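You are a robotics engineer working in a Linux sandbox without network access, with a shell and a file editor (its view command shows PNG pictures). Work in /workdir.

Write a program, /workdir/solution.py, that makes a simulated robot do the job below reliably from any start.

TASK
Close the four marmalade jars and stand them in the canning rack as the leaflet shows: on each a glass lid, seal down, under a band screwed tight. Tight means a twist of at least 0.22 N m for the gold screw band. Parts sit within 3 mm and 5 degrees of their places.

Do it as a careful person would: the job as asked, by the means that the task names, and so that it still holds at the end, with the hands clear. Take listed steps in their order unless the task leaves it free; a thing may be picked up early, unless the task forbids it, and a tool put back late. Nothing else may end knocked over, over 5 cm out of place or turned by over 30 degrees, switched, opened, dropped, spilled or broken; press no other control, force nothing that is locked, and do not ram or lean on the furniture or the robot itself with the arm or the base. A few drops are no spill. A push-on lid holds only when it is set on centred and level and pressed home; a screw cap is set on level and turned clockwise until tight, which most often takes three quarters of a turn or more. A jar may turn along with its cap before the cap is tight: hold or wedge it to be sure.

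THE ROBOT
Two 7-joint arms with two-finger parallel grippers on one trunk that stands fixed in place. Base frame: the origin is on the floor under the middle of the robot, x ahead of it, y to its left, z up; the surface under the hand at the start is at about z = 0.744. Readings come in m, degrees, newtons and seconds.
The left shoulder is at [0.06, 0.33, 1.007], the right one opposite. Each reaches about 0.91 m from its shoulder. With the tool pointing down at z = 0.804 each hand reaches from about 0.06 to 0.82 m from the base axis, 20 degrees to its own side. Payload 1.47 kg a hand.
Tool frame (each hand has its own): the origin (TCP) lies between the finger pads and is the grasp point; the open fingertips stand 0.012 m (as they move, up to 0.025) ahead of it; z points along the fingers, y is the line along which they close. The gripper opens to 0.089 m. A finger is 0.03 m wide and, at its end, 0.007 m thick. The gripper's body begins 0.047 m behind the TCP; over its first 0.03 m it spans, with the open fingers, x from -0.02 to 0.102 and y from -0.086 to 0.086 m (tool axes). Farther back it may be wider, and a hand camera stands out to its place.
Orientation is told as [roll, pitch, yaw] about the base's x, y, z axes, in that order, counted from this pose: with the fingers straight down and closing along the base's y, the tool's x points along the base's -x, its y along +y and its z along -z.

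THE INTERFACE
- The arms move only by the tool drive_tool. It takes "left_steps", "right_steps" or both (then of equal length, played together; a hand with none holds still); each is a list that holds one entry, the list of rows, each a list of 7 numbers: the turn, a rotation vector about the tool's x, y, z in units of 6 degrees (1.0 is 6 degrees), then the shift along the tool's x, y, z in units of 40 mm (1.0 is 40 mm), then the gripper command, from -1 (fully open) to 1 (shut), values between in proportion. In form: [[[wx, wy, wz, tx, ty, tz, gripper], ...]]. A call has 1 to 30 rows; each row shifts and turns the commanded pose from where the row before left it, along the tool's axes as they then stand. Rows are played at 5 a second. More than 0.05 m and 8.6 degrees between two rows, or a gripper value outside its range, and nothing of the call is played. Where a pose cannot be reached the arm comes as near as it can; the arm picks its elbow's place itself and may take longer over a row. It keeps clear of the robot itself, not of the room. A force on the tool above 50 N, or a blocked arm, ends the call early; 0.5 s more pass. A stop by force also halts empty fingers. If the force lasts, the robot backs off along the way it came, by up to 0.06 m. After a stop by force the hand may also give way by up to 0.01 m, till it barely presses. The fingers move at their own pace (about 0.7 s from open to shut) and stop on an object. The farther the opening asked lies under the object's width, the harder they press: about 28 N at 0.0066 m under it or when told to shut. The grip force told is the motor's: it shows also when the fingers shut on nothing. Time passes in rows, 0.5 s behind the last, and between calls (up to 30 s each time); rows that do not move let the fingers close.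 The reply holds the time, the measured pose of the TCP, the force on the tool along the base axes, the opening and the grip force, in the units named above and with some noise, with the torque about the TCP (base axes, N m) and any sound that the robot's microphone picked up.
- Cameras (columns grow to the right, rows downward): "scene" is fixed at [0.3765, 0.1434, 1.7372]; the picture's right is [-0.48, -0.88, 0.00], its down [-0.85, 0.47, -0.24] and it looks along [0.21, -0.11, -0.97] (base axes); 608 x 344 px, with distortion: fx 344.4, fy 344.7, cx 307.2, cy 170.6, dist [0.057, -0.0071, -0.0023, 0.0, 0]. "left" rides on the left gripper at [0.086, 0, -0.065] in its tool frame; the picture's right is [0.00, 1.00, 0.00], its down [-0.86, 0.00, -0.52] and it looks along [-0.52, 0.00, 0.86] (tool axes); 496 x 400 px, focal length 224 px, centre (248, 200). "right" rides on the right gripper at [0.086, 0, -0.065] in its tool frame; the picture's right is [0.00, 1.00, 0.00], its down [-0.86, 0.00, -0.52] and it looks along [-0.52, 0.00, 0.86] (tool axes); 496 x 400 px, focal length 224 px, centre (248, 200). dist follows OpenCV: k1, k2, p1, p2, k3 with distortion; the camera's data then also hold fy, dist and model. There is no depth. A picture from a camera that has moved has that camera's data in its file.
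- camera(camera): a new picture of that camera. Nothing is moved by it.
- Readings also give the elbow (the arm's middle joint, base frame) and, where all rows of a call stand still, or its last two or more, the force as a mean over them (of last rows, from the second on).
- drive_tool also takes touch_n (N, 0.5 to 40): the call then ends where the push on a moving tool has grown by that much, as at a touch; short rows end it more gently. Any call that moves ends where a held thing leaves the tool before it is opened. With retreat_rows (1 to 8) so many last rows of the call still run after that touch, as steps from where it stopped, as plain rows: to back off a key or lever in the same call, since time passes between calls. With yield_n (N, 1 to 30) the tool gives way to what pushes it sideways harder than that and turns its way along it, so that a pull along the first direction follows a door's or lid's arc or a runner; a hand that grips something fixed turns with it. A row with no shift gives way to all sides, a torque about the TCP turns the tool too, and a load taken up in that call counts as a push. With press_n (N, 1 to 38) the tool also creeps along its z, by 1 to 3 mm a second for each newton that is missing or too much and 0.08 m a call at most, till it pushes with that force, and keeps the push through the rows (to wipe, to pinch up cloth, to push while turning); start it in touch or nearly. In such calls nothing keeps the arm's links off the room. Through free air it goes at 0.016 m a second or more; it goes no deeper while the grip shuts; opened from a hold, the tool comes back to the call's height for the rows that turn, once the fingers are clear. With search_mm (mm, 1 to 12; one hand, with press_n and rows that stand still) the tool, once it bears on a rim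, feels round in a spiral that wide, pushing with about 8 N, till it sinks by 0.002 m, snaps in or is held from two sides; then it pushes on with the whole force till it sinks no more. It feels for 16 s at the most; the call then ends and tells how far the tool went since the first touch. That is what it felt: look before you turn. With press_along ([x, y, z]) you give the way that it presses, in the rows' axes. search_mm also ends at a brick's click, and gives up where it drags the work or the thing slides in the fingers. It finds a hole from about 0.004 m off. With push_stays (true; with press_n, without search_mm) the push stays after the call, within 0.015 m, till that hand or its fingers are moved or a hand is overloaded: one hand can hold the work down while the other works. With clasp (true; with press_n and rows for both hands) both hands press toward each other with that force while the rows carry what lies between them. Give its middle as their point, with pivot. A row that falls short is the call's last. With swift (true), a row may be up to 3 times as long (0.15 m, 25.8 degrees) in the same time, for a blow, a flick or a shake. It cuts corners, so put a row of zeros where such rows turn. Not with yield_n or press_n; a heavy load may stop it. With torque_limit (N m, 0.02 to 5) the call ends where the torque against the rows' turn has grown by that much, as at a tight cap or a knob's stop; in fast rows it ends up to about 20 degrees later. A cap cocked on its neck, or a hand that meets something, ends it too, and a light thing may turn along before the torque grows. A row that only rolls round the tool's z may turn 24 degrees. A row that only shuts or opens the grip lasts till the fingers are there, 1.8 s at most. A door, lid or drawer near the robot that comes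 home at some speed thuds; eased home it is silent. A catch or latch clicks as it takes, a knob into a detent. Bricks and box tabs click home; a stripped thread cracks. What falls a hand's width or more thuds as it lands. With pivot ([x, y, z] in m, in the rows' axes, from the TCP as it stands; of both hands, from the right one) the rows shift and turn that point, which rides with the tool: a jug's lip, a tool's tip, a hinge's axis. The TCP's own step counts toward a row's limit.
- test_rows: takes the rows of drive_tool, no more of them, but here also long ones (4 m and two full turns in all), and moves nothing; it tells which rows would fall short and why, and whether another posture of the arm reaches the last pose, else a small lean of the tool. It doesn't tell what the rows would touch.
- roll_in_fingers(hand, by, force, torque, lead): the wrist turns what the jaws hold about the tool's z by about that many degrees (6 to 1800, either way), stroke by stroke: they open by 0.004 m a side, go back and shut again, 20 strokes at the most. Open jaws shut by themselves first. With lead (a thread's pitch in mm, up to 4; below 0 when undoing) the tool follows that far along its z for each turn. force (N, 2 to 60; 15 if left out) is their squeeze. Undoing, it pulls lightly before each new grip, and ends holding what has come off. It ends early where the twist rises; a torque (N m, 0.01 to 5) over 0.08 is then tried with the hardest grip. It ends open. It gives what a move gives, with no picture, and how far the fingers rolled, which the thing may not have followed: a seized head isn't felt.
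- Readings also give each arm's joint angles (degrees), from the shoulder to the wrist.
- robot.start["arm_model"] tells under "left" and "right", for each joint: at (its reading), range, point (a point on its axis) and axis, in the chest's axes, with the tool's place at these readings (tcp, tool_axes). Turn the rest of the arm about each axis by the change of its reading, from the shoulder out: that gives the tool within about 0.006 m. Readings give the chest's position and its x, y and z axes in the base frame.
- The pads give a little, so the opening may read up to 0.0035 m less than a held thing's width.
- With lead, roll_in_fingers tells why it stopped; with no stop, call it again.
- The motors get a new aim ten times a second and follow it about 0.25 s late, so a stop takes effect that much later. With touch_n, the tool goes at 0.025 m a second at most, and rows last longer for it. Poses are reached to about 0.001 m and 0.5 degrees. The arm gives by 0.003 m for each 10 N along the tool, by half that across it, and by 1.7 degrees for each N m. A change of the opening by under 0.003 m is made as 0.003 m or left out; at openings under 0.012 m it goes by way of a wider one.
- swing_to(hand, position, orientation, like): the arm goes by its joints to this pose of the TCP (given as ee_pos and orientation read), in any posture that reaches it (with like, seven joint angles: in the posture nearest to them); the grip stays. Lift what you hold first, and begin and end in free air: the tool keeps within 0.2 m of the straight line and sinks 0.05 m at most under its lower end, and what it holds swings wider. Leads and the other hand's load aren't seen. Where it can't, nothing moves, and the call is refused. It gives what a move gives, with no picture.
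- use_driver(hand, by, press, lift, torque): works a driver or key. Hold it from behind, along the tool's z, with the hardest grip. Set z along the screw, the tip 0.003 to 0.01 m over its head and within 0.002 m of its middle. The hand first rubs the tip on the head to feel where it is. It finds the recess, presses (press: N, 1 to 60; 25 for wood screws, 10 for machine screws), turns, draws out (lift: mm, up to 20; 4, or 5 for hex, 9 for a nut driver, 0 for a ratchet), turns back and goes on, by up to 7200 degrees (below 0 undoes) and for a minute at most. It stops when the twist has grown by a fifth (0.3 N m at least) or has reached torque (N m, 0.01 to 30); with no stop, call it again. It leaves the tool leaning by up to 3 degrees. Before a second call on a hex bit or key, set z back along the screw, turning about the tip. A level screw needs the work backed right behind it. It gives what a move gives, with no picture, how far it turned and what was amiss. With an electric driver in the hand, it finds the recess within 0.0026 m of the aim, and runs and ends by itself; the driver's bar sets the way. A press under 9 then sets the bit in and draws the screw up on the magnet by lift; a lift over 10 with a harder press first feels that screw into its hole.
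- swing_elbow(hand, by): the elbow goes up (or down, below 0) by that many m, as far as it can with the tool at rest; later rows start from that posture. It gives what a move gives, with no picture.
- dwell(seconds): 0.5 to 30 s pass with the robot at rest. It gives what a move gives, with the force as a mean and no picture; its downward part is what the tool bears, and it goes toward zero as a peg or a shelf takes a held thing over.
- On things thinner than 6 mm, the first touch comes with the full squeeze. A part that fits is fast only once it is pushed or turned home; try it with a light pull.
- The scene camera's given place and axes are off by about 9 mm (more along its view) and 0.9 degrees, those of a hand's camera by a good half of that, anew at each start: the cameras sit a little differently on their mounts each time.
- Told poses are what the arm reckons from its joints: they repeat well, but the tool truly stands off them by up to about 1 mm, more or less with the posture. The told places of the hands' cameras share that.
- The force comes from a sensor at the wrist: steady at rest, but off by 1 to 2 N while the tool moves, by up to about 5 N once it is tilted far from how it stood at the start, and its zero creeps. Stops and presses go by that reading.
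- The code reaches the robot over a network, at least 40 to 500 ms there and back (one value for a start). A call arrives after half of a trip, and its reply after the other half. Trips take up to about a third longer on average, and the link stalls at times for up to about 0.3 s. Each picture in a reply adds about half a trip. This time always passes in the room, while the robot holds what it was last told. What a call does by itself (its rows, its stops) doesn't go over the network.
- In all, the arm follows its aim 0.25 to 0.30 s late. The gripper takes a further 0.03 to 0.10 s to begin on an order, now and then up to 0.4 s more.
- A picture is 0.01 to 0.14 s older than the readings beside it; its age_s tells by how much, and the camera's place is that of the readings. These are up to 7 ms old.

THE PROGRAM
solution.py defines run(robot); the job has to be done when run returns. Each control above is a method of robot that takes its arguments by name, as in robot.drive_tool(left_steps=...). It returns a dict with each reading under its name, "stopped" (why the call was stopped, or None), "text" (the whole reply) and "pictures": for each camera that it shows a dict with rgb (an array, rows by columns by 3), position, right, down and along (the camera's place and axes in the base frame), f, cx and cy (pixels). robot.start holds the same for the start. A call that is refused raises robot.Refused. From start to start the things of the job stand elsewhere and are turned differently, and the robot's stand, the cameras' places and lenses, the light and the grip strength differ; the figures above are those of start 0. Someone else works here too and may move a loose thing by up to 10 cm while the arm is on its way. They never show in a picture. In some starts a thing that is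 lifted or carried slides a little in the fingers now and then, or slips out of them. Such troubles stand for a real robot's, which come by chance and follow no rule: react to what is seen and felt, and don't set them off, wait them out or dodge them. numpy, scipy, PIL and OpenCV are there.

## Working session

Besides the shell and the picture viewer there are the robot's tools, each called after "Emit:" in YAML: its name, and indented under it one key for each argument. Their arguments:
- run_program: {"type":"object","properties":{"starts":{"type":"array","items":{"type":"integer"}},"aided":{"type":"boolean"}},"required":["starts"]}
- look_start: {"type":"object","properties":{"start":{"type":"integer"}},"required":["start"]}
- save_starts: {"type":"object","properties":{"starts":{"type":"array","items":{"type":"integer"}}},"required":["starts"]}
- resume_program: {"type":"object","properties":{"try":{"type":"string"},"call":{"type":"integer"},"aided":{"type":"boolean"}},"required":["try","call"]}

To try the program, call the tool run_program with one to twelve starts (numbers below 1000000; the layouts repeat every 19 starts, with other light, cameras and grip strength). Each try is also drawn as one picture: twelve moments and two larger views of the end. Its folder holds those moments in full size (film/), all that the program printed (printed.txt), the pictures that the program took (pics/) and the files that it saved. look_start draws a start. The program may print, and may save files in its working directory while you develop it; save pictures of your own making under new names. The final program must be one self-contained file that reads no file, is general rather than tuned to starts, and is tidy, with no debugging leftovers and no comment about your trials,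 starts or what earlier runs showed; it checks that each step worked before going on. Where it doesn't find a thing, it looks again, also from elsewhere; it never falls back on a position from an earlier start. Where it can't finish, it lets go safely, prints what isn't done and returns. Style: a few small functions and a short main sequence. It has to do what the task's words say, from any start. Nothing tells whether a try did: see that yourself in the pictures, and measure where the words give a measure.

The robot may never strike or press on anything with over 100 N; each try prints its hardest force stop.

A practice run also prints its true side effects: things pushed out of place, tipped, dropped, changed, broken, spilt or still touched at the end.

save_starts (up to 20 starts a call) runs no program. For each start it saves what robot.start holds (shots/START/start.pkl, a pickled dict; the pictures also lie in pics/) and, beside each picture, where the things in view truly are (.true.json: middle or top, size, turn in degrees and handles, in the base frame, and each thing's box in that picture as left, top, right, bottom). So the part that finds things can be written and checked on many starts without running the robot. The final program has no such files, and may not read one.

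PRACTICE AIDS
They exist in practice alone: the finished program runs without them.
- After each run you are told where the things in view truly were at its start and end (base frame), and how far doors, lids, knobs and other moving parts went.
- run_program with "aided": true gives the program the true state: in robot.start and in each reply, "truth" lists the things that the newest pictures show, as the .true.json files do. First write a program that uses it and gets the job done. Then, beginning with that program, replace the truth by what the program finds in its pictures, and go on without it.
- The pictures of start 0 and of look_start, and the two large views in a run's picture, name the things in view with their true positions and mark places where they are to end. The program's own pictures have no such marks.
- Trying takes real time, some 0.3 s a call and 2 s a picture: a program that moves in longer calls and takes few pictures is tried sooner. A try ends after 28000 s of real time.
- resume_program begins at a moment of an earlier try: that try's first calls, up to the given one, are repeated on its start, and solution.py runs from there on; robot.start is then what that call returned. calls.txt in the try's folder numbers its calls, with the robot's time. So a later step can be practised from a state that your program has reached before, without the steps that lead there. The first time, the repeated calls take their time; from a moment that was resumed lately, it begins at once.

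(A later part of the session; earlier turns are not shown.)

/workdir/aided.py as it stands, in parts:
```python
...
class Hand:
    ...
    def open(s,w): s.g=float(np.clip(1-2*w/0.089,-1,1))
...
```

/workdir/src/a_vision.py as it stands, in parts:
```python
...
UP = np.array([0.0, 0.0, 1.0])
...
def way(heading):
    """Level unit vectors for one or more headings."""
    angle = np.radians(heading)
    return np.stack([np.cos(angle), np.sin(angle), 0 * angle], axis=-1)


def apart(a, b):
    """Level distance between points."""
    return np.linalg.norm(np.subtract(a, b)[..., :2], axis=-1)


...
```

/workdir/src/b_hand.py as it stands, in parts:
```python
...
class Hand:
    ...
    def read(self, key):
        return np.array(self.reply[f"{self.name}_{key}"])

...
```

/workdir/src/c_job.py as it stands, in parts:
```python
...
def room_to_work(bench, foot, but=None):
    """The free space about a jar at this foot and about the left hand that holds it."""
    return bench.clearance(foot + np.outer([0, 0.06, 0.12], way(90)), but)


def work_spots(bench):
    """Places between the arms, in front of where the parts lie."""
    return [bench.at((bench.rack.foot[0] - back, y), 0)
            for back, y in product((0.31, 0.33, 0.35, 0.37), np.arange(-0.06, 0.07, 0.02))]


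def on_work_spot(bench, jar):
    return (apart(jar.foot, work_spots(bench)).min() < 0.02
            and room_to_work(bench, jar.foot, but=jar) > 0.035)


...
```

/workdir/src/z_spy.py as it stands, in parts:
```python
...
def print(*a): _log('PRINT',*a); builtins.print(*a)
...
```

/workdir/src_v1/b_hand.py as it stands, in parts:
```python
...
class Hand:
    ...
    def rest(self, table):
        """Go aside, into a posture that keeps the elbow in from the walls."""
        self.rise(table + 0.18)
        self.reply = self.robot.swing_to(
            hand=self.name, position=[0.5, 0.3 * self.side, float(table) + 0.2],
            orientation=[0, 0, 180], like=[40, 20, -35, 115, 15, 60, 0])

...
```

```bash
cd /workdir && cat src/c_job.py
```

```text
# ---------------------------------------------------------------- the table and what is on it

HOVER = 0.135  # a TCP height at which the fingers clear everything on the table
LOOKOUTS = ((0.72, -0.25), (0.48, -0.1), (0.52, 0.1), (0.72, 0.25), (0.8, 0.35), (0.58, 0.35),
            (0.52, 0.24), (0.62, 0.12), (0.36, 0.05), (0.38, -0.2), (0.6, -0.15), (0.52, -0.35),
            (0.8, -0.38))


class Bench:
    """Both hands and what their cameras have shown of the table."""

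    def __init__(self, robot):
        self.robot = robot
        self.hands = self.left, self.right = Hand(robot, "left"), Hand(robot, "right")
        self.table = 0.744
        self.things = []  # the loose things on the table
        self.refuted = []  # finds that a closer look did not bear out
        self.rack = None
        self.filled = np.zeros(4, bool)  # for each of the rack's cups

    @property
    def cups(self):
        """The feet of the rack's cups, the far ones first."""
        headings = self.rack.heading + np.array([45, -45, 135, -135])
        return self.rack.foot + UP * PLATE_TOP + CUP_CIRCLE * way(headings)

    def at(self, point, height):
        return np.array([point[0], point[1], self.table + height])

    def loose(self, *kinds):
        return [thing for thing in self.things if thing.kind in kinds]

    def forget(self, thing):
        self.things = [other for other in self.things if apart(other.foot, thing.foot) > 0.04]

    def note(self, thing):
        self.forget(thing)
        self.things.append(thing)
        return thing

    def believes(self, kind, fit):
        doubted = any(t.kind is kind and apart(t.foot, fit.foot) < 0.01 for t in self.refuted)
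        return apart(fit.foot, self.rack.foot) > PLATE_RADIUS and (fit.quality > 0.85 or not doubted)

    def note_view(self, view):
        """Bring the list of things up to date with a view, and give those that it shows.
        Of two finds at one place a jar wins, or else the newer."""
        seen = [Thing(kind, fit.foot) for kind in (CLOSED, JAR, LIDDED, BAND, LID)
                for fit in detect(view, kind, self.table) if self.believes(kind, fit)]
        kept = [old for old in self.things if view.share(old, 0.02, "table") < 0.8]
        self.things = []
        for thing in reversed(sorted(seen + kept, key=lambda t: t.kind not in JARS)):
            self.note(thing)
        return seen

    def obstacles(self):
        return [self.rack, *self.things, *(Thing(CLOSED, cup) for cup in self.cups[self.filled])]

    def clearance(self, points, but=None):
        """The least gap between points and the known things, each taken as a cylinder."""
        return min(np.maximum(apart(points, t.foot) - t.kind.radius,
                              points[..., 2] - t.foot[2] - t.kind.height).min()
                   for t in self.obstacles() if not but or apart(t.foot, but.foot) > 0.02)

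    def skyline(self, points):
        """The top of the highest thing under or just beside each point."""
        return np.max([np.where(apart(points, t.foot) < t.kind.radius + 0.012,
                                t.foot[2] + t.kind.height, self.table)
                       for t in self.obstacles()], axis=0)

    def hand_for(self, point):
        return self.left if point[1] > 0.075 else self.right

    def make_room(self, hand):
        """Send the other hand aside unless it is there."""
        other = self.right if hand is self.left else self.left
        if apart(other.position, [0.5, 0.3 * other.side, 0]) > 0.02:
            other.rest(self.table)

    def hover(self, hand, point, height):
        """Bring a camera straight over a point, or as near to that as the arm reaches."""
        heading = hand.outward(point)
        position = self.at(point, height) - 0.04 * way(heading)
        while not hand.reaches(position, heading, 30):
            position -= 0.01 * way(heading)
        self.make_room(hand)
        hand.move(position, heading, 30)

    def confirm(self, hand, thing):
        """Look at a thing where it is expected; give the view and the thing as it is now."""
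        for view in hand.views():
            for new in self.note_view(view):
                if new.kind is thing.kind and apart(new.foot, thing.foot) < 0.015:
                    return view, new
        self.refuted.append(thing)
        raise Mishap(f"the {thing.kind.name} is not where it was")

    def examine(self, guess):
        """The jar at or near a guess, upright or not, as seen from straight above; or None."""
        hand = self.hand_for(guess.foot)
        self.hover(hand, guess.foot, 0.17)
        self.forget(guess)
        for view in hand.views():
            for thing in self.note_view(view) + detect_fallen(view, self.table, 0.3):
                if thing.kind in JARS and apart(thing.foot, guess.foot) < 0.05:
                    return self.note(thing)
        self.refuted.append(guess)
        return None

    def complete(self):
        """Whether all that the rest of the job needs has been found."""
        jars, lids, bands, lidded = (len(self.loose(kind)) for kind in (JAR, LID, BAND, LIDDED))
        return len(self.loose(*JARS)) >= sum(~self.filled) and lids >= jars and bands >= jars + lidded

    def survey(self):
        """Look round the table until nothing is missing; failing that, look for a fallen jar."""
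        views = []
        for point in LOOKOUTS:
            if not self.complete():
                hand = self.hand_for(point)
                self.hover(hand, point, 0.22)
                views.append(hand.view())
                self.note_view(views[-1])
        for view in views:
            for guess in [] if self.complete() else detect_fallen(view, self.table, 0.1):
                if self.clearance(guess.foot) > 0:
                    self.examine(guess)

    def choose(self, kinds, cost):
        """The cheapest of the loose things of some kinds."""
        if not self.loose(*kinds):
            raise Mishap(f"no {kinds[0].name} is to be seen")
        return min(self.loose(*kinds), key=cost)


# ---------------------------------------------------------------- picking and placing

def grasp_point(thing, heading, lean):
    """The TCP's place for taking a jar by its body, or a lid or a band just above the table."""
    if thing.kind in JARS:
        return thing.foot + UP * 0.056 - 0.012 * tool_axes(heading, lean)[:, 2]
    tilt = np.radians(lean)
    height = fingertip(2 * thing.kind.radius) * np.cos(tilt) + 0.012 * np.sin(tilt) + 0.0055
    return thing.foot + UP * height - np.tan(tilt) * (height - 0.011) * way(heading)


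def grasp_opening(kind):
    return 2 * kind.radius + (0.02 if kind in JARS else 0.014)


def plan_grasp(bench, hand, thing, heading=None):
    """The cheapest (cost, heading, lean) for a grasp: in reach, clear of the neighbours,
    with little lean and near the heading wished for."""
    outward = hand.outward(thing.foot)
    wish = outward if heading is None else heading
    hull, options = gripper_hull(grasp_opening(thing.kind)), [(np.inf, 0, 0)]
    for lean in (30, 40, 50, 60) if thing.kind in JARS else (0, 10, 20, 30):
        for heading in outward + (np.arange(-75, 76, 15) if lean else np.arange(-135, 136, 15)):
            point = grasp_point(thing, heading, lean)
            if all(hand.reaches(p, heading, lean) for p in (point, bench.at(point, HOVER))):
                gap = bench.clearance(point + hull @ tool_axes(heading, lean).T, but=thing)
                cost = 3e4 * max(0.012 - gap, 0) + 6 * lean + abs(heading - wish)
                options.append((cost, heading, lean))
    return min(options)


def reach_down(hand, position, gap, kind):
    if hand.lower(position, gap) > 0.004:
        raise Mishap(f"the fingers met something on their way to the {kind.name}")


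def take(bench, hand, thing):
    """Shut the fingers on a thing, once the camera shows it between them."""
    view = hand.view()
    if view.share(thing, thing.kind.tints[0][0], "table") > 0.2:
        raise Mishap(f"the {thing.kind.name} is not between the fingers")
    hand.grip(thing.kind)
    foot = (thing.foot - hand.position) @ hand.axes * [1, 0, 1]
    hand.load = Load(thing.kind, foot, hand.sight(view, thing), hand.pose[4], hand.pose)
    bench.forget(thing)


def pick(bench, hand, thing, heading=None):
    """Take hold of a thing that stands on the table."""
    cost, heading, lean = plan_grasp(bench, hand, thing, heading)
    if np.isinf(cost):
        raise Mishap(f"the {thing.kind.name} is out of reach")
    bench.make_room(hand)
    hand.opening = grasp_opening(thing.kind)
    height = max(HOVER, thing.kind.height + 0.055)
    hand.move(bench.at(grasp_point(thing, heading, lean), height), heading, lean)
    _, thing = bench.confirm(hand, thing)
    reach_down(hand, grasp_point(thing, heading, lean), min(thing.kind.height, 0.045), thing.kind)
    take(bench, hand, thing)


def pick_fallen(bench, hand, jar):
    """Take hold of a fallen jar: as it lies, or on a work spot so that a quarter turn rights it."""
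    neck_away = way(jar.heading) @ way(hand.outward(jar.foot)) > 0
    heading = hand.unwound(jar.heading + (0 if neck_away else 180), jar.foot)
    lean, final_lean, foot = 20, 20, jar.foot
    if on_work_spot(bench, jar):
        lean, final_lean = (-25, 65) if neck_away else (50, -40)
        foot = jar.foot + UP * JAR.radius - FALLEN.radius * way(jar.heading)
    hand.rest(bench.table)
    hand.opening = 0.085
    hand.move(bench.at(jar.foot, HOVER), heading, lean)
    reach_down(hand, bench.at(jar.foot, 0.04), 0.045, FALLEN)
    hand.grip(JAR)
    hand.load = Load(JAR, (foot - hand.position) @ hand.axes, None, final_lean, hand.pose)
    bench.forget(jar)


def carry(bench, hand, goal, heading):
    """Carry the load's foot to a goal, straight or in a bow, as low as the things on the way allow."""
    load = hand.load
    end = np.r_[goal - tool_axes(heading, load.lean) @ load.foot, heading, load.lean]
    line = np.linspace(hand.pose, end, 30)
    bow = np.outer(np.sin(np.linspace(0, np.pi, 30)), [*np.cross(UP, end[:3] - hand.position), 0, 0])
    rims = np.vstack([load.kind.radius * SPOKES + UP * z for z in (0, load.kind.height)])
    hull = np.vstack([gripper_hull(2 * load.kind.radius), load.foot + rims @ tool_axes(0, load.lean)])
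    hulls = np.array([hull @ tool_axes(*pose[3:]).T for pose in line])
    routes = [line + bend * bow for bend in (0, 0.15, -0.15, 0.3, -0.3)]
    for route in routes:
        least = np.max(bench.skyline(route[:, None, :3] + hulls) - hulls[..., 2], axis=1) + 0.018
        least[-1] = max(least[-1], end[2])
        route[:, 2] = np.max(least - 2 * (apart(route[:, None], route) - 0.015).clip(0), axis=1)

    def cost(route):
        beyond_reach = sum(not hand.reaches(pose[:3], *pose[3:]) for pose in route)
        return route[:, 2].mean() + 0.1 * apart(route, line).mean() + beyond_reach

    bench.make_room(hand)
    hand.follow(min(routes, key=cost), 0.025)


def place(hand, foot, gap):
    """Bring the load over a place and feel it down; tell how far above the place it ends."""
    position = hand.position + foot - hand.load_foot
    hand.move(np.r_[position[:2], max(hand.position[2], position[2] + gap)])
    height = hand.lower(position, gap, beyond=0.012)
    if height < -0.01:
        raise Mishap(f"the {hand.load.kind.name} found nothing to rest on")
    return height


def room_to_work(bench, foot, but=None):
    """The free space about a jar at this foot and about the left hand that holds it."""
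    return bench.clearance(foot + np.outer([0, 0.06, 0.12], way(90)), but)


def work_spots(bench):
    """Places between the arms, in front of where the parts lie."""
    return [bench.at((bench.rack.foot[0] - back, y), 0)
            for back, y in product((0.31, 0.33, 0.35, 0.37), np.arange(-0.06, 0.07, 0.02))]


def on_work_spot(bench, jar):
    return (apart(jar.foot, work_spots(bench)).min() < 0.02
            and room_to_work(bench, jar.foot, but=jar) > 0.035)


def set_on_work_spot(bench, hand):
    """Set the held jar down on the freest work spot; give the jar as it should then be."""
    kind, lean = hand.load.kind, hand.load.lean
    spot = max(work_spots(bench),
               key=lambda p: min(room_to_work(bench, p), 0.065) + 0.1 * (p[0] - abs(p[1])))
    heading = hand.outward(spot) if 0 < lean < 45 else -90 * np.sign(lean) * hand.side
    carry(bench, hand, spot, heading)
    if place(hand, spot, 0.014) > 0.012:
        raise Mishap("the jar met something above the table")
    hand.set_fingers(0.08)
    hand.rest(bench.table)
    return Thing(kind, spot)


def set_on_jar(bench, hand, kind, jar, heading, seat):
    """Fetch a lid or a band and lower it onto a jar, down to the height of its seat."""
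    part = bench.choose([kind], lambda t: plan_grasp(bench, hand, t, heading)[0]
                        + 300 * apart(t.foot, jar.foot))
    pick(bench, hand, part, heading)
    carry(bench, hand, jar.foot - 0.06 * way(heading) + UP * 0.105, heading)
    view, jar = bench.confirm(hand, jar)
    hand.check_load(view)
    place(hand, jar.foot + UP * seat, jar.kind.height - seat + 0.005)
    too_high = bench.table + seat + 0.0025
    for search in ({}, {"search_mm": 3}):
        if hand.load_foot[2] > too_high:
            hand.play([[0] * 6] * 10, press_n=8, press_along=(-hand.axes[2]).tolist(), **search)
    if hand.load_foot[2] > too_high:
        raise Mishap(f"the {kind.name} caught on the rim")
    foot = bench.at(hand.load_foot, 0)
    hand.release()
    return foot


def band_grasp(jar):
    return jar.foot + UP * 0.0835 - 0.01 * tool_axes(105, 30)[:, 2]


def twist_on_band(bench):
    """The twist between the two hands in N m, as the mean of both wrists' readings."""
    reply = bench.right.reply
    return (reply["right_ft_torque"][2] - reply["left_ft_torque"][2]) / 2


# ---------------------------------------------------------------- the steps of the job

def calibrate(bench):
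    """Find the table's height and how the hand cameras sit, from views all round."""
    shots = []
    for camera, hand in enumerate(bench.hands):
        bench.make_room(hand)
        hand.rest(bench.table)
        for x, y, height, turn, lean in ((0.68, 0.24, 0.24, 0, 30), (0.56, 0, 0.15, 0, 30),
                                         (0.52, 0.07, 0.17, -130, 0), (0.52, 0.07, 0.15, -45, 0),
                                         (0.52, 0.07, 0.17, 45, 0), (0.52, 0.07, 0.15, 130, 0)):
            position = bench.at((x, y * hand.side), height)
            hand.move(position, hand.outward(position) + turn * hand.side, lean)
            shots.append((camera, hand.picture()))
    bench.left.mount, bench.right.mount, bench.table = calibration(shots, bench.table)


def look_at_rack(bench):
    """Find the rack; tell for each cup whether a closed jar is seen standing upright in it."""
    x, y = bench.rack.foot[:2] if bench.rack else (0.7, 0)
    rack, seen = None, np.zeros(4, bool)
    for ahead, aside in ((-0.04, 0), (-0.08, 0.08), (-0.08, -0.08), (0.05, 0)):
        bench.hover(bench.right, (x + ahead, y + aside), 0.18)
        view = bench.right.view()
        rack = detect_rack(view, bench.table) or rack
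        if rack:
            bench.rack = rack
            for top in detect(view, CLOSED, bench.table + PLATE_TOP, slack=0.04):
                seen |= apart(bench.cups, top.foot) < 0.005
            bench.filled |= seen
            if all(seen == bench.filled):
                break
    if not rack:
        raise Mishap("the rack is not to be seen")
    return seen


def fetch_jar(bench):
    """Bring the jar that is furthest along, or else the nearest, upright to a work spot."""
    bench.survey()
    guess = bench.choose(JARS, lambda t: (t.kind is JAR, apart(t.foot, work_spots(bench)).min()))
    for _ in range(4):
        jar = bench.examine(guess)
        if not jar:
            break
        if jar.kind is not FALLEN and on_work_spot(bench, jar):
            return jar
        hand = bench.hand_for(jar.foot)
        (pick_fallen if jar.kind is FALLEN else pick)(bench, hand, jar)
        guess = set_on_work_spot(bench, hand)
    raise Mishap("the jar does not stand where it should")


def put_on_lid(bench, jar):
    return bench.note(Thing(LIDDED, set_on_jar(bench, bench.left, LID, jar, -90, seat=0.075)))


def put_on_band(bench, jar):
    """Set a band on and spin it down its thread until the jar turns along."""
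    hand = bench.right
    foot = set_on_jar(bench, hand, BAND, jar, 110, seat=0.074)
    for _ in range(2):
        hand.line_up(foot + UP * 0.099, hand.outward(foot) + 128, 0)
        hand.grip(BAND)
        hand.play([[0, 0, 16, 0, 0, 0]] * 16, press_n=6, torque_limit=0.2)
        foot = bench.at(hand.position, 0)
        hand.release()
    hand.rise(bench.table + 0.15)
    return bench.note(Thing(CLOSED, foot))


def hold_jar(bench, jar):
    """Hold the jar's body with the left hand, and bring the right one's fingers round its band."""
    left, right = bench.hands
    bench.make_room(right)
    right.opening, left.opening = 0.078, 0.085
    right.move(bench.at(jar.foot - 0.08 * way(105), 0.15), 105, 30)
    left.move(bench.at(jar.foot + 0.05 * way(90), 0.145), 90, -45)
    _, jar = bench.confirm(right, jar)
    reach_down(left, jar.foot + 0.0125 * way(90) + UP * 0.044, 0.075, JAR)
    left.grip(JAR)
    _, jar = bench.confirm(right, jar)
    right.move(bench.at(band_grasp(jar), 0.14))
    reach_down(right, band_grasp(jar), 0.025, BAND)
    return jar


def tighten(bench, jar):
    """Turn the band against the held jar until the twist is well over the 0.22 N m asked.
    The twist is jerky, so it has to be far over that, or to stay up for several degrees."""
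    hand, unloaded, twists = bench.right, twist_on_band(bench), []
    for _ in range(25):
        take(bench, hand, jar)
        if hand.twist(jar.foot, 25, torque_limit=0.35):
            for _ in range(15):
                hand.twist(jar.foot, 1)
                twists.append(twist_on_band(bench) - unloaded)
                if twists[-1] > 0.75 or sum(twist > 0.35 for twist in twists) >= 8:
                    return
        hand.release()
        hand.move(band_grasp(jar), 105, 30)
    raise Mishap("the band does not get tight")


def stand_in_rack(bench, jar):
    """Take the jar over from the left hand and stand it in the next free cup."""
    hand, cup = bench.right, bench.filled.argmin()
    bench.left.set_fingers(0.085)
    bench.left.move(bench.at(jar.foot + 0.06 * way(90), 0.13))
    heading = hand.outward(bench.cups[cup])
    for short in (0.06, 0.1, 0.03):
        carry(bench, hand, bench.cups[cup] - short * way(heading) + UP * RACK.height, heading)
        view, before = hand.view(), bench.cups[cup]
        rack = detect_rack(view, bench.table)
        bench.rack = rack or bench.rack
        if rack and apart(before, bench.cups[cup]) < 0.01:
            break
    else:
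        raise Mishap("the rack is not where it was")
    hand.check_load(view)
    nudges = np.vstack([0 * UP, 0.0015 * way(heading + np.array([180, 90, 0, -90]))])
    if all(place(hand, bench.cups[cup] + nudge, 0.034) > 0.006 for nudge in nudges):
        raise Mishap("the jar caught on the cup")
    bench.filled[cup] = True
    hand.release()
    hand.rise(bench.table + 0.15)


def close_next_jar(bench):
    look_at_rack(bench)
    if all(bench.filled):
        return
    jar = fetch_jar(bench)
    if jar.kind is JAR:
        jar = put_on_lid(bench, jar)
    if jar.kind is LIDDED:
        jar = put_on_band(bench, jar)
    jar = hold_jar(bench, jar)
    tighten(bench, jar)
    stand_in_rack(bench, jar)


def finish(bench):
    bench.filled = look_at_rack(bench)
    if not all(bench.filled):
        raise Mishap("not every cup shows a closed jar standing upright")
    bench.right.rest(bench.table)


def back_off(bench):
    """Put back what is carried, open both hands and take them aside."""
    bench.things = []
    for hand in reversed(bench.hands):
        if hand.load:
            hand.put_back()
        hand.release()
        hand.rest(bench.table)


def attempt(bench, step):
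    """Do a step; tell whether it worked."""
    try:
        step(bench)
        return True
    except (Mishap, bench.robot.Refused) as trouble:
        print(f"{step.__name__}: {trouble}")
        return False


def persist(bench, step):
    """Do a step, beginning it anew with empty hands when something goes amiss."""
    for _ in range(7):
        if attempt(bench, step):
            return True
        if not (attempt(bench, back_off) or attempt(bench, back_off)):
            break
    return False


def run(robot):
    bench = Bench(robot)
    if all(persist(bench, step) for step in (calibrate, *[close_next_jar] * 4, finish)):
        print("All four jars are closed and stand in the rack.")
    else:
        print(f"Not done: {sum(~bench.filled)} of the four jars are not closed and in the rack.")
```

```bash
cd /workdir && cat src/b_hand.py
```

```text
# ---------------------------------------------------------------- moving

def tool_axes(heading, lean):
    """Fingers down, the camera standing out toward the heading and raised by the lean."""
    return Rotation.from_euler("yz", [-lean, heading], degrees=True).as_matrix() * [1, -1, -1]


def fingertip(opening):
    """How far the fingertips stand ahead of the TCP."""
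    return np.interp(opening, [0.048, 0.057, 0.07, 0.089], [0.023, 0.0216, 0.0186, 0.012])


def gripper_hull(opening):
    """Points on the fingers, the palm, the camera and the wrist, in tool axes."""
    profile = ((0, 0), (0.008, 0), (0.013, 0.025), (0.032, 0.042), (0.045, 0.062))
    fingers = [(x, side * (opening / 2 + out), fingertip(opening) - back)
               for x, side, (out, back) in product((-0.015, 0, 0.015), (-1, 1), profile)]
    palm = product((-0.02, 0.02), np.linspace(-0.06, 0.06, 5), [-0.047])
    camera = product((0.06, 0.102), (-0.025, 0, 0.025), [-0.047])
    wrist = product([-0.04], (-0.03, 0.03), (-0.1, -0.15, -0.2))
    return np.array([*fingers, *palm, *camera, *wrist])


class Hand:
    """One arm with its gripper and camera. A pose is the TCP's x, y, z, a heading and a lean."""

    def __init__(self, robot, name):
        self.robot, self.name, self.reply = robot, name, robot.start
        self.side = 1 if name == "left" else -1
        self.shoulder = np.array([0.06, 0.33 * self.side, 1.007])
        self.mount = np.zeros(6)
        self.opening = 0.089
        self.load = None

    def read(self, key):
        return np.array(self.reply[f"{self.name}_{key}"])

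    @property
    def position(self):
        return self.read("ee_pos")

    @property
    def axes(self):
        turn = Rotation.from_euler("xyz", self.read("orientation"), degrees=True)
        return turn.as_matrix() * [-1, 1, -1]

    @property
    def pose(self):
        heading = np.degrees(np.arctan2(self.axes[0, 1], -self.axes[1, 1]))
        lean = np.degrees(np.arcsin(self.axes[2, 0]))
        return np.r_[self.position, self.unwound(heading, self.position), lean]

    @property
    def load_foot(self):
        return self.position + self.axes @ self.load.foot

    def outward(self, point):
        """The heading from the shoulder to a point: the middle of the wrist's range there."""
        return np.degrees(np.arctan2(point[1] - self.shoulder[1], point[0] - self.shoulder[0]))

    def unwound(self, heading, point):
        """A heading, counted within half a turn of outward."""
        return heading - 360 * np.rint((heading - self.outward(point)) / 360)

    def reaches(self, position, heading, lean):
        along = tool_axes(heading, lean)[:, 2]
        wrist = position - 0.247 * along - self.shoulder
        return np.hypot(wrist @ along, np.linalg.norm(np.cross(wrist, along)) - 0.076) < 0.638

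    def grips(self, kind):
        return abs(self.read("width") - 2 * kind.radius) < 0.004

    def play(self, rows, **options):
        """Play rows of turn (degrees) and shift (metres); tell why they stopped, if they did."""
        grip = np.full(len(rows), 1 - self.opening / 0.0445)
        scaled = np.c_[np.divide(rows, [6] * 3 + [0.04] * 3), grip]
        for part in np.array_split(scaled, -(-len(rows) // 30)):
            self.reply = self.robot.drive_tool(**{f"{self.name}_steps": [part.tolist()]}, **options)
            if self.load and not self.grips(self.load.kind):
                kind, self.load = self.load.kind, None
                raise Mishap(f"the {kind.name} slipped out of the fingers")
            if self.reply["stopped"]:
                break
        return self.reply["stopped"]

    def follow(self, poses, step):
        """Go through poses at so many metres a row, easing in and out."""
        poses = np.vstack([self.pose, poses])
        legs = np.diff(poses, axis=0, prepend=poses[:1])
        marks = np.maximum(np.linalg.norm(legs[:, :3], axis=1) / step,
                           np.linalg.norm(legs[:, 3:], axis=1) / 8.3).cumsum()
        stops = np.r_[0, 0.4, np.ones(int(marks[-1])), 0.45, 0.15].cumsum()
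        path = np.transpose([np.interp(stops / stops[-1] * marks[-1], marks, x) for x in poses.T])
        axes = [self.axes] + [tool_axes(*pose[3:]) for pose in path[1:]]
        rows = [[*Rotation.from_matrix(now.T @ then).as_rotvec(degrees=True), *(shift @ now)]
                for now, then, shift in zip(axes, axes[1:], np.diff(path[:, :3], axis=0))]
        if self.play(rows) or np.linalg.norm(path[-1, :3] - self.position) > 0.015:
            raise Mishap(f"the {self.name} hand did not get where it was sent")

    def move(self, position, *heading_and_lean):
        """Go straight to a position, keeping the heading and the lean unless they are given."""
        pose = np.r_[position, heading_and_lean or self.pose[3:]]
        self.follow(pose, 0.025 if self.load else 0.045)

    def line_up(self, position, *heading_and_lean):
        """Move exactly: a second, short move from above takes up the arm's slack."""
        self.move(position + UP * 0.008, *heading_and_lean)
        self.move(position, *heading_and_lean)

    def lower(self, position, gap, beyond=0.0):
        """Line up a gap above a position and feel down to it; tell how far above it that ends."""
        self.line_up(position + UP * gap)
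        shift = position - UP * beyond - self.position
        count = int(np.linalg.norm(shift) / 0.003) + 1
        self.play([[0, 0, 0, *(shift @ self.axes / count)]] * count, touch_n=4)
        return self.position[2] - position[2]

    def rise(self, z):
        if self.position[2] < z - 0.005:
            self.move(np.r_[self.position[:2], z])

    def twist(self, foot, degrees, **options):
        """Turn slowly clockwise about the upright through a point."""
        pivot = (foot - self.position) * [1, 1, 0] @ self.axes
        return self.play([[*-self.axes[2], 0, 0, 0]] * degrees, pivot=pivot.tolist(), **options)

    def set_fingers(self, opening):
        self.opening, self.load = opening, None
        self.play([[0] * 6])

    def grip(self, kind):
        self.set_fingers(0)
        if not self.grips(kind):
            raise Mishap(f"the fingers missed the {kind.name}")

    def release(self):
        self.set_fingers(max(self.opening, 0.072))

    def put_back(self):
        """Set the load down where it was taken, passing over all that is on the table."""
        position, (heading, lean) = np.split(self.load.origin, [3])
        self.rise(position[2] + 0.115)
        self.move(position + UP * 0.115, heading, lean)
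        self.lower(position, 0.1, beyond=0.01)

    def rest(self, table):
        """Go aside, into a posture that keeps the elbow in from the walls."""
        self.rise(table + 0.18)
        self.reply = self.robot.swing_to(
            hand=self.name, position=[0.5, 0.3 * self.side, float(table) + 0.2],
            orientation=[0, 0, 180], like=[90, 15, -90, 125, 15, 60, 0])

    def picture(self):
        self.play([[0] * 6])
        return self.robot.camera(camera=self.name)["pictures"][self.name]

    def view(self):
        return View(self.picture(), self.mount)

    def views(self):
        """The view from here, and on demand those from either side, where glare falls elsewhere."""
        position = self.position
        yield self.view()
        for aside in (0.055, -0.055):
            self.move(position + aside * self.axes[:, 1] + UP * 0.01)
            yield self.view()

    def sight(self, view, thing):
        """Where, in tool axes, the size and place of its edges put a thing between the fingers."""
        fit = fit_edges(view, thing, 0.12)
        if fit.quality < 0.55:
            return None
        middle = view.eye + (fit.foot + face(thing.kind) - view.eye) / fit.scale
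        return (middle - face(thing.kind) - self.position) @ self.axes

    def check_load(self, view):
        """Allow for the load having slid along the finger pads since it was taken."""
        seen = self.sight(view, Thing(self.load.kind, self.load_foot))
        if seen is not None and self.load.seen is not None:
            slide = (seen - self.load.seen) * [1, 0, 1]
            if np.linalg.norm(slide) > 0.0015:
                self.load = self.load._replace(foot=self.load.foot + slide, seen=seen)
```

```bash
cd /workdir && cat src/a_vision.py; cat src/z_spy.py
```

```text
"""Close four marmalade jars and stand them in the canning rack.

Each jar is brought to a free spot between the arms, where it gets a lid and a band. The left
hand holds it while the right hand tightens the band, and the right hand takes it to the rack.
Lengths are in metres and angles in degrees. A thing's "foot" is the middle of its underside.
"""
from collections import namedtuple
from itertools import combinations, product

import cv2
import numpy as np
from scipy.optimize import least_squares
from scipy.spatial.transform import Rotation

# A round edge: its radius, its height on the camera's side and on the far side, and the
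# mix of red, green and blue that is stronger inside it than outside.
Edge = namedtuple("Edge", "radius near far mix")
# Tints are rings about the axis, at the height of the edges: (radius, tint, least share).
Kind = namedtuple("Kind", "name radius height edges tints")
Thing = namedtuple("Thing", "kind foot heading", defaults=[0])
Fit = namedtuple("Fit", "foot scale quality")
# A held thing: its foot in tool axes, by the grasp and as the camera saw it then; the hand's
# lean at which it is upright; and the hand's pose when it was taken.
Load = namedtuple("Load", "kind foot seen lean origin")

JAR = Kind("jar", 0.028, 0.080, [Edge(0.0206, 0.078, 0.072, (1, -0.5, -1))],
           [(0.016, "orange", 0.5), (0.006, "orange", 0.5), (0.040, "table", 0.2)])
LID = Kind("lid", 0.024, 0.014, [Edge(0.0236, 0.004, 0.013, (0.25, 0.75, -1))],
           [(0.018, "pale", 0.6), (0.008, "pale", 0.6), (0.033, "table", 0.3)])
BAND = Kind("band", 0.0285, 0.022,
            [Edge(0.0263, 0.022, 0.022, (1, 0, -0.5)), Edge(0.0186, 0.022, 0.022, (-1, 0, 0.5))],
            [(0.023, "gold", 0.45), (0.038, "table", 0.2)])
LIDDED = Kind("lidded jar", 0.028, 0.090, [Edge(0.0236, 0.079, 0.088, (0.25, 0.75, -1))],
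              LID.tints)
CLOSED = Kind("closed jar", 0.0285, 0.095, [Edge(0.0188, 0.091, 0.090, (-0.3, 0, 1))],
              [(0.013, "pale", 0.6), (0.023, "gold", 0.45)])
FALLEN = Kind("fallen jar", 0.048, 0.057, [], [])
RACK = Kind("rack", 0.118, 0.055, [], [])
JARS = (JAR, LIDDED, CLOSED, FALLEN)

PLATE_RADIUS, PLATE_TOP, HOLE_PITCH, CUP_CIRCLE = 0.106, 0.004, 0.01268, 0.0665
UP = np.array([0.0, 0.0, 1.0])


class Mishap(Exception):
    """A step did not work out."""


def way(heading):
    """Level unit vectors for one or more headings."""
    angle = np.radians(heading)
    return np.stack([np.cos(angle), np.sin(angle), 0 * angle], axis=-1)


def apart(a, b):
    """Level distance between points."""
    return np.linalg.norm(np.subtract(a, b)[..., :2], axis=-1)


def face(kind):
    """From a thing's foot to the middle of what shows of it from above."""
    return UP * (kind.edges[0].near + kind.edges[0].far if kind.edges else kind.height) / 2


SPOKES = way(np.arange(0, 360, 6))


# ---------------------------------------------------------------- seeing

def camera_pose(picture, mount):
    """The camera's place and axes, corrected by the shift and turn of its mount."""
    axes = np.column_stack([picture[key] for key in ("right", "down", "along")])
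    return picture["position"] + axes @ mount[:3], axes @ Rotation.from_rotvec(mount[3:]).as_matrix()


def tints(colour):
    """Sort colours, given relative to the table's, into classes."""
    red, green, blue = np.moveaxis(colour + 0.05, -1, 0)
    return {"table": (green < 1.11 * blue) & (red < 1.25 * blue) & (blue > 0.3),
            "pale": (green > 1.11 * blue) & (red < 2.2 * blue) & (green > 0.7),
            "gold": (green > 1.42 * blue) & (red < 1.85 * green),
            "orange": (green > 1.35 * blue) & (red > 1.55 * green)}


class View:
    """A hand camera's picture, read at points of the base frame."""

    def __init__(self, picture, mount):
        rgb = picture["rgb"].astype(np.float32)
        bluish = (rgb[..., 2] > 1.05 * rgb[..., 0]) & (rgb[..., 2] > 50)
        self.colour = rgb / (np.median(rgb[bluish], axis=0) if bluish.any() else 100)
        self.eye, self.axes = camera_pose(picture, mount)
        self.focal, self.centre = picture["f"], (picture["cx"] - 0.5, picture["cy"] - 0.5)

    def sample(self, points):
        """Colours at a grid of points; NaN outside the picture."""
        local = (points - self.eye) @ self.axes
        pixels = local[..., :2] / np.maximum(local[..., 2:], 0.01) * self.focal + self.centre
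        return cv2.remap(self.colour, pixels.astype(np.float32), None, cv2.INTER_LINEAR,
                         borderValue=[np.nan] * 3)

    def plan(self, z, slope, step):
        """Points and colours of the level plane at z, out to a slope of the line of sight."""
        half = max(slope * (self.eye[2] - z), 0.05)
        x, y = np.meshgrid(*[np.arange(-half, half, step)] * 2)
        points = np.dstack([self.eye[0] + x, self.eye[1] + y, z + 0 * x])
        return points, cv2.GaussianBlur(self.sample(points), (3, 3), 0.7)

    def share(self, thing, radius, tint):
        """The share of a ring about the thing's axis that has this tint."""
        ring = thing.foot + face(thing.kind) + radius * SPOKES
        return tints(self.sample(ring[None]))[tint].mean()


def edge_strengths(view, edge, foot, scale, offsets):
    """How sharply the edge's colour mix falls off, for each spoke and offset along it."""
    rim = foot + edge.radius * scale * SPOKES
    rim[:, 2] += np.where(np.sum((view.eye - rim) * SPOKES, axis=1) > 0, edge.near, edge.far)
    mix = view.sample(rim[:, None] + offsets[:, None] * SPOKES[:, None]) @ np.float32(edge.mix)
    fall = cv2.filter2D(cv2.GaussianBlur(mix, (9, 1), 2), -1, np.float32([[1, 0, 0, 0, 0, 0, -1]]))
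    return np.nan_to_num(fall).clip(0)


def fit_edges(view, thing, slack):
    """Shift and scale a thing's edges onto those in the picture."""
    kind, foot, scale = thing.kind, thing.foot, 1.0
    pixel = max(np.linalg.norm(foot + face(kind) - view.eye) / view.focal, 0.0008)
    moves = np.vstack([np.c_[SPOKES[:, :2], np.full(len(SPOKES), e.radius)] for e in kind.edges])
    spokes = np.arange(len(moves))
    offsets = np.arange(-0.025, 0.025, pixel / 4)
    for span, grow in ((0.012, slack), (0.004, slack / 2), (0.001, 0.01)):
        strength = np.vstack([edge_strengths(view, e, foot, scale, offsets) for e in kind.edges])
        trials = np.mgrid[-span:span:21j, -span:span:21j, -grow:grow:7j].reshape(3, -1).T
        met = strength[spokes, np.rint((trials @ moves.T - offsets[0]) * 4 / pixel).astype(int)]
        best = trials[np.mean(met / (met + 0.15), axis=1).argmax()]
        for _ in range(5):
            beside = (offsets - (moves @ best)[:, None]) / pixel
            pull = strength ** 2 * np.exp(-beside ** 2 / 2.5)
            miss = np.sum(pull * beside, axis=1) / (pull.sum(axis=1) + 1e-9)
            met = strength[spokes, np.abs(beside).argmin(axis=1)]
            weight = met / (met + 0.1) / (1 + 9 * miss ** 2)
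            best = best + np.linalg.lstsq(moves * weight[:, None], miss * pixel * weight, 1e-4)[0]
        foot, scale = foot + [best[0], best[1], 0], scale + best[2]
    return Fit(foot, scale, np.mean((met > 0.05) & (np.abs(miss) < 0.45)))


def detect(view, kind, table, slack=0.1):
    """Fits of all things of a kind that stand on the table in this view."""
    points, colour = view.plan(table + face(kind)[2], 1.3, 0.002)
    classes, score = tints(colour), 1.0
    for radius, tint, least in kind.tints:
        ring = np.float32(np.abs(np.hypot(*np.mgrid[-22:23, -22:23]) - radius / 0.002) < 1.3)
        share = cv2.filter2D(np.float32(classes[tint]), -1, ring / ring.sum())
        score = score * share * (share > 0.8 * least)
    found = []
    while score.max() > 0:
        guess = points.reshape(-1, 3)[score.argmax()] - face(kind)
        score[apart(points, guess) < 0.015] = 0
        fit = fit_edges(view, Thing(kind, guess), slack)
        if (fit.quality > 0.65 and abs(fit.scale - 1) < slack
                and all(apart(fit.foot, other.foot) > 0.03 for other in found)
                and all(view.share(Thing(kind, fit.foot), radius * fit.scale, tint) > least
                        for radius, tint, least in kind.tints)):
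            found.append(fit)
            score[apart(points, fit.foot) < 0.035] = 0
    return found


def detect_fallen(view, table, least):
    """A list of the jar that lies on its side below the camera, if any, headed as its neck is."""
    points, colour = view.plan(table + JAR.radius, 0.6, 0.002)
    classes = tints(colour)
    bare, orange = classes["table"], classes["orange"] & ~classes["gold"]
    other = ~bare & (colour[..., 1] > 0.4)
    grid = np.dstack(np.meshgrid(*[np.arange(-0.062, 0.063, 0.002)] * 2, 0))
    finds = []
    for heading in range(0, 360, 5):
        along, beside = grid @ way(heading) + FALLEN.radius, np.abs(grid @ way(heading + 90))
        zones = ((orange, (along > 0.005) & (along < 0.027) & (beside < 0.024)),
                 (orange | other, (along > 0.027) & (along < 0.060) & (beside < 0.026)),
                 (other & ~orange, (along > 0.070) & (along < 0.080) & (beside < 0.024)),
                 (bare, (along > -0.008) & (along < 0.085) & (beside > 0.028) & (beside < 0.034)),
                 (bare, (along > -0.008) & (along < 0) & (beside < 0.028)))
        score = np.prod([cv2.filter2D(np.float32(mask), -1, zone / zone.sum())
                         for mask, zone in zones], axis=0)
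        finds.append((score.max(), heading, points.reshape(-1, 3)[score.argmax()]))
    score, heading, middle = max(finds)
    return [Thing(FALLEN, middle - UP * JAR.radius, heading)] if score > least else []


def detect_rack(view, table):
    """The rack, from the lattice of its holes and its plate's rim; or None."""
    points, colour = view.plan(table + PLATE_TOP, 1.1, 0.001)
    light = np.nan_to_num(colour[..., 0])
    around = cv2.erode(light, cv2.circle(np.zeros((9, 9), np.uint8), (4, 4), 4, 1))
    holes = points[(light < 0.75 * around) & (around > 0.6)]
    turns = np.arange(-45, 45, 0.25)
    lines = np.stack([way(turns), way(turns + 90)], axis=1)
    waves = np.exp(2j * np.pi / HOLE_PITCH * lines @ holes.T).sum(axis=-1)
    best = np.abs(waves).min(axis=1).argmax()
    if np.abs(waves[best]).min() < 70:
        return None
    # The plate's middle lies between four holes: take the cell from which its rim is met.
    cells = np.mgrid[-20:21, -20:21].reshape(2, -1).T + np.angle(waves[best]) / (2 * np.pi) + 0.5
    cells += np.rint(lines[best] @ view.eye / HOLE_PITCH)
    feet = cells @ lines[best] * HOLE_PITCH + UP * table
    inside, outside = (tints(view.sample(feet[:, None] + UP * PLATE_TOP / 2 + radius * SPOKES))
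                       for radius in (PLATE_RADIUS - 0.003, PLATE_RADIUS + 0.003))
    rim = np.mean(inside["pale"] & outside["table"], axis=1)
    return Thing(RACK, feet[rim.argmax()], turns[best]) if rim.max() > 0.22 else None


def fit_mounts(shots, unknowns, slack, gate):
    """Improve both cameras' mounts and the table's height (6 + 6 + 1 unknowns), so that
    lids and bands have their true size and the same place in all (camera, picture) shots."""
    marks = []
    for camera, picture in shots:
        view = View(picture, unknowns[6 * camera:6 * camera + 6])
        marks += [(kind, camera, picture, (fit.foot + face(kind) - view.eye) @ view.axes / fit.scale)
                  for kind in (LID, BAND) for fit in detect(view, kind, unknowns[12], slack)
                  if fit.quality > 0.8]

    def locate(values):
        places, sizes = [], []
        for kind, camera, picture, ray in marks:
            eye, axes = camera_pose(picture, values[6 * camera:6 * camera + 6])
            sizes.append((values[12] + face(kind)[2] - eye[2]) / (axes[2] @ ray))
            places.append(eye + sizes[-1] * axes @ ray)
        return np.array(places), np.array(sizes)

    def errors(values):
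        places, sizes = locate(values)
        return np.r_[(places[first] - places[second])[:, :2].ravel() / 0.001, (sizes - 1) / 0.01,
                     values[:12] / 0.02]

    places, _ = locate(unknowns)
    pairs = [(i, j) for i, j in combinations(range(len(marks)), 2)
             if marks[i][0] is marks[j][0] and apart(places[i], places[j]) < gate]
    if min(sum(marks[i][1] == marks[j][1] == camera for i, j in pairs) for camera in (0, 1)) < 8:
        raise Mishap("too few lids and bands were seen to calibrate the cameras")
    first, second = np.transpose(pairs)
    return least_squares(errors, unknowns, loss="cauchy", f_scale=gate / 0.005, x_scale=0.01).x


def calibration(shots, table):
    """Both cameras' mounts and the table's height, from coarse to fine."""
    unknowns = np.r_[np.zeros(12), table]
    for slack, gate in ((0.2, 0.04), (0.1, 0.015), (0.06, 0.005)):
        unknowns = fit_mounts(shots, unknowns, slack, gate)
    return unknowns[:6], unknowns[6:12], unknowns[12]


import pickle, sys, time, traceback
def _log(*a):
    with open('log.txt','a') as f: __builtins__['print'](*a,file=f) if isinstance(__builtins__,dict) else __builtins__.print(*a,file=f)
import builtins
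def print(*a): _log('PRINT',*a); builtins.print(*a)
def _where():
    n=[f.name for f in traceback.extract_stack()]
    return '.'.join(x for x in n[n.index('attempt')+1 if 'attempt' in n else -4:] if x not in('close_next_jar','follow','views','view','play','call','_where','picture','camera') and not x.startswith('_w'))
class _Spy:
    def __init__(s,r): s.r=r; s.start=r.start; s.Refused=r.Refused; s.n=0; s.last=r.start
    def camera(s,camera):
        r=s.r.camera(camera=camera); s.n+=1; w=_where()
        R=Rotation.from_euler('xyz',s.last[camera+'_orientation'],degrees=True).as_matrix()*[-1,1,-1]; p=np.array(s.last[camera+'_ee_pos'])
        pickle.dump({'r':r,'p':p,'R':R,'w':s.last[camera+'_width']},open(f'shot_{s.n:03d}_{camera}_{w.replace("_","").replace(".","_")}.pkl','wb'))
        _log('LOOK',s.n,w,*[(t['name'][-4:],t['centre'],t['yaw'],t['tilt']) for t in r.get('truth',[]) if np.linalg.norm(t['centre'][:2]-p[:2])<0.085])
        return r
    def __getattr__(s,name):
        def call(**k):
            h=k.get('hand') or ('left' if 'left_steps' in k else 'right')
            L=s.last=getattr(s.r,name)(**k)
            extra=[l for l in L['text'].split('\n') if l and not l.startswith(('left_','right_','chest','time_s','left joints','right joints','stopped','stops so','hardest'))]
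            _log(h[0],L['time_s'],_where(),L[h+'_ee_pos'],L[h+'_orientation'],'F',L[h+'_wrist_force'],'Tz',L['left_ft_torque'][2],L['right_ft_torque'][2],'w',L[h+'_width'],'ey',round(L[h+'_elbow'][1],2),[round(a) for a in L[h+'_joint angles']],(L['stopped'] or '')[:150].split('; the commanded')[0],extra or '')
            return L
        return call
def _wrap(owner,name,show):
    f=getattr(owner,name) if not isinstance(owner,dict) else owner[name]
    def _w(*a,**k):
        o=f(*a,**k); _log(name.upper(),show(o,*a)); return o
    _w.__name__=name
    setattr(owner,name,_w) if not isinstance(owner,dict) else owner.__setitem__(name,_w)
_mm=lambda v: None if v is None else np.round(np.array(v)*1e3,1)
_wrap(globals(),'calibration',lambda o,*a:[_mm(x) for x in o])
_wrap(globals(),'place',lambda o,h,foot,*a:(h.load.kind.name,_mm(o),_mm(foot),_mm(h.load_foot-foot)))
_wrap(globals(),'twist_on_band',lambda o,*a:round(o,3))
_wrap(Hand,'sight',lambda o,h,v,t:(t.kind.name,_mm(o),h.load and _mm(h.load.foot),h.load and _mm(h.load.seen)))
_run=run
def run(robot):
    try: _run(_Spy(robot))
    except Exception: _log(traceback.format_exc()); raise
    finally: _log('CPU',time.process_time())
```

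```bash
cd /workdir && python3 - <<'E'
import re
p='src/c_job.py'; s=open(p).read()
s=s.replace("np.outer([0, 0.06, 0.12], way(90)), but)","np.outer([0, 0.06, 0.12], way(90) + UP), but)")
old=s[s.index("def on_work_spot"):s.index("def set_on_work_spot")]
new='''def on_work_spot(bench, jar):
    """Whether a jar is on a work spot with room enough, or with about as much as there is."""
    spots = work_spots(bench)
    needed = min(0.035, max(room_to_work(bench, spot, but=jar) for spot in spots) - 0.02)
    return apart(jar.foot, spots).min() < 0.02 and room_to_work(bench, jar.foot, but=jar) > needed


'''
s=s.replace(old,new)
open(p,'w').write(s)
p='src/b_hand.py'; s=open(p).read()
s=s.replace("like=[90, 15, -90, 125, 15, 60, 0]","like=[40, 20, -35, 115, 15, 60, 0]")
open(p,'w').write(s)
E
./mk z_spy; ls runs | tail -15; python3 -c "
print([s for s in range(112,160) if s%19 in (8,14)])"
```

```text
027_start22
027_start27
027_start33
028_start100
028_start101
028_start102
028_start103
028_start104
028_start105
028_start106
028_start107
028_start108
028_start109
028_start110
028_start111
[122, 128, 141, 147]
```

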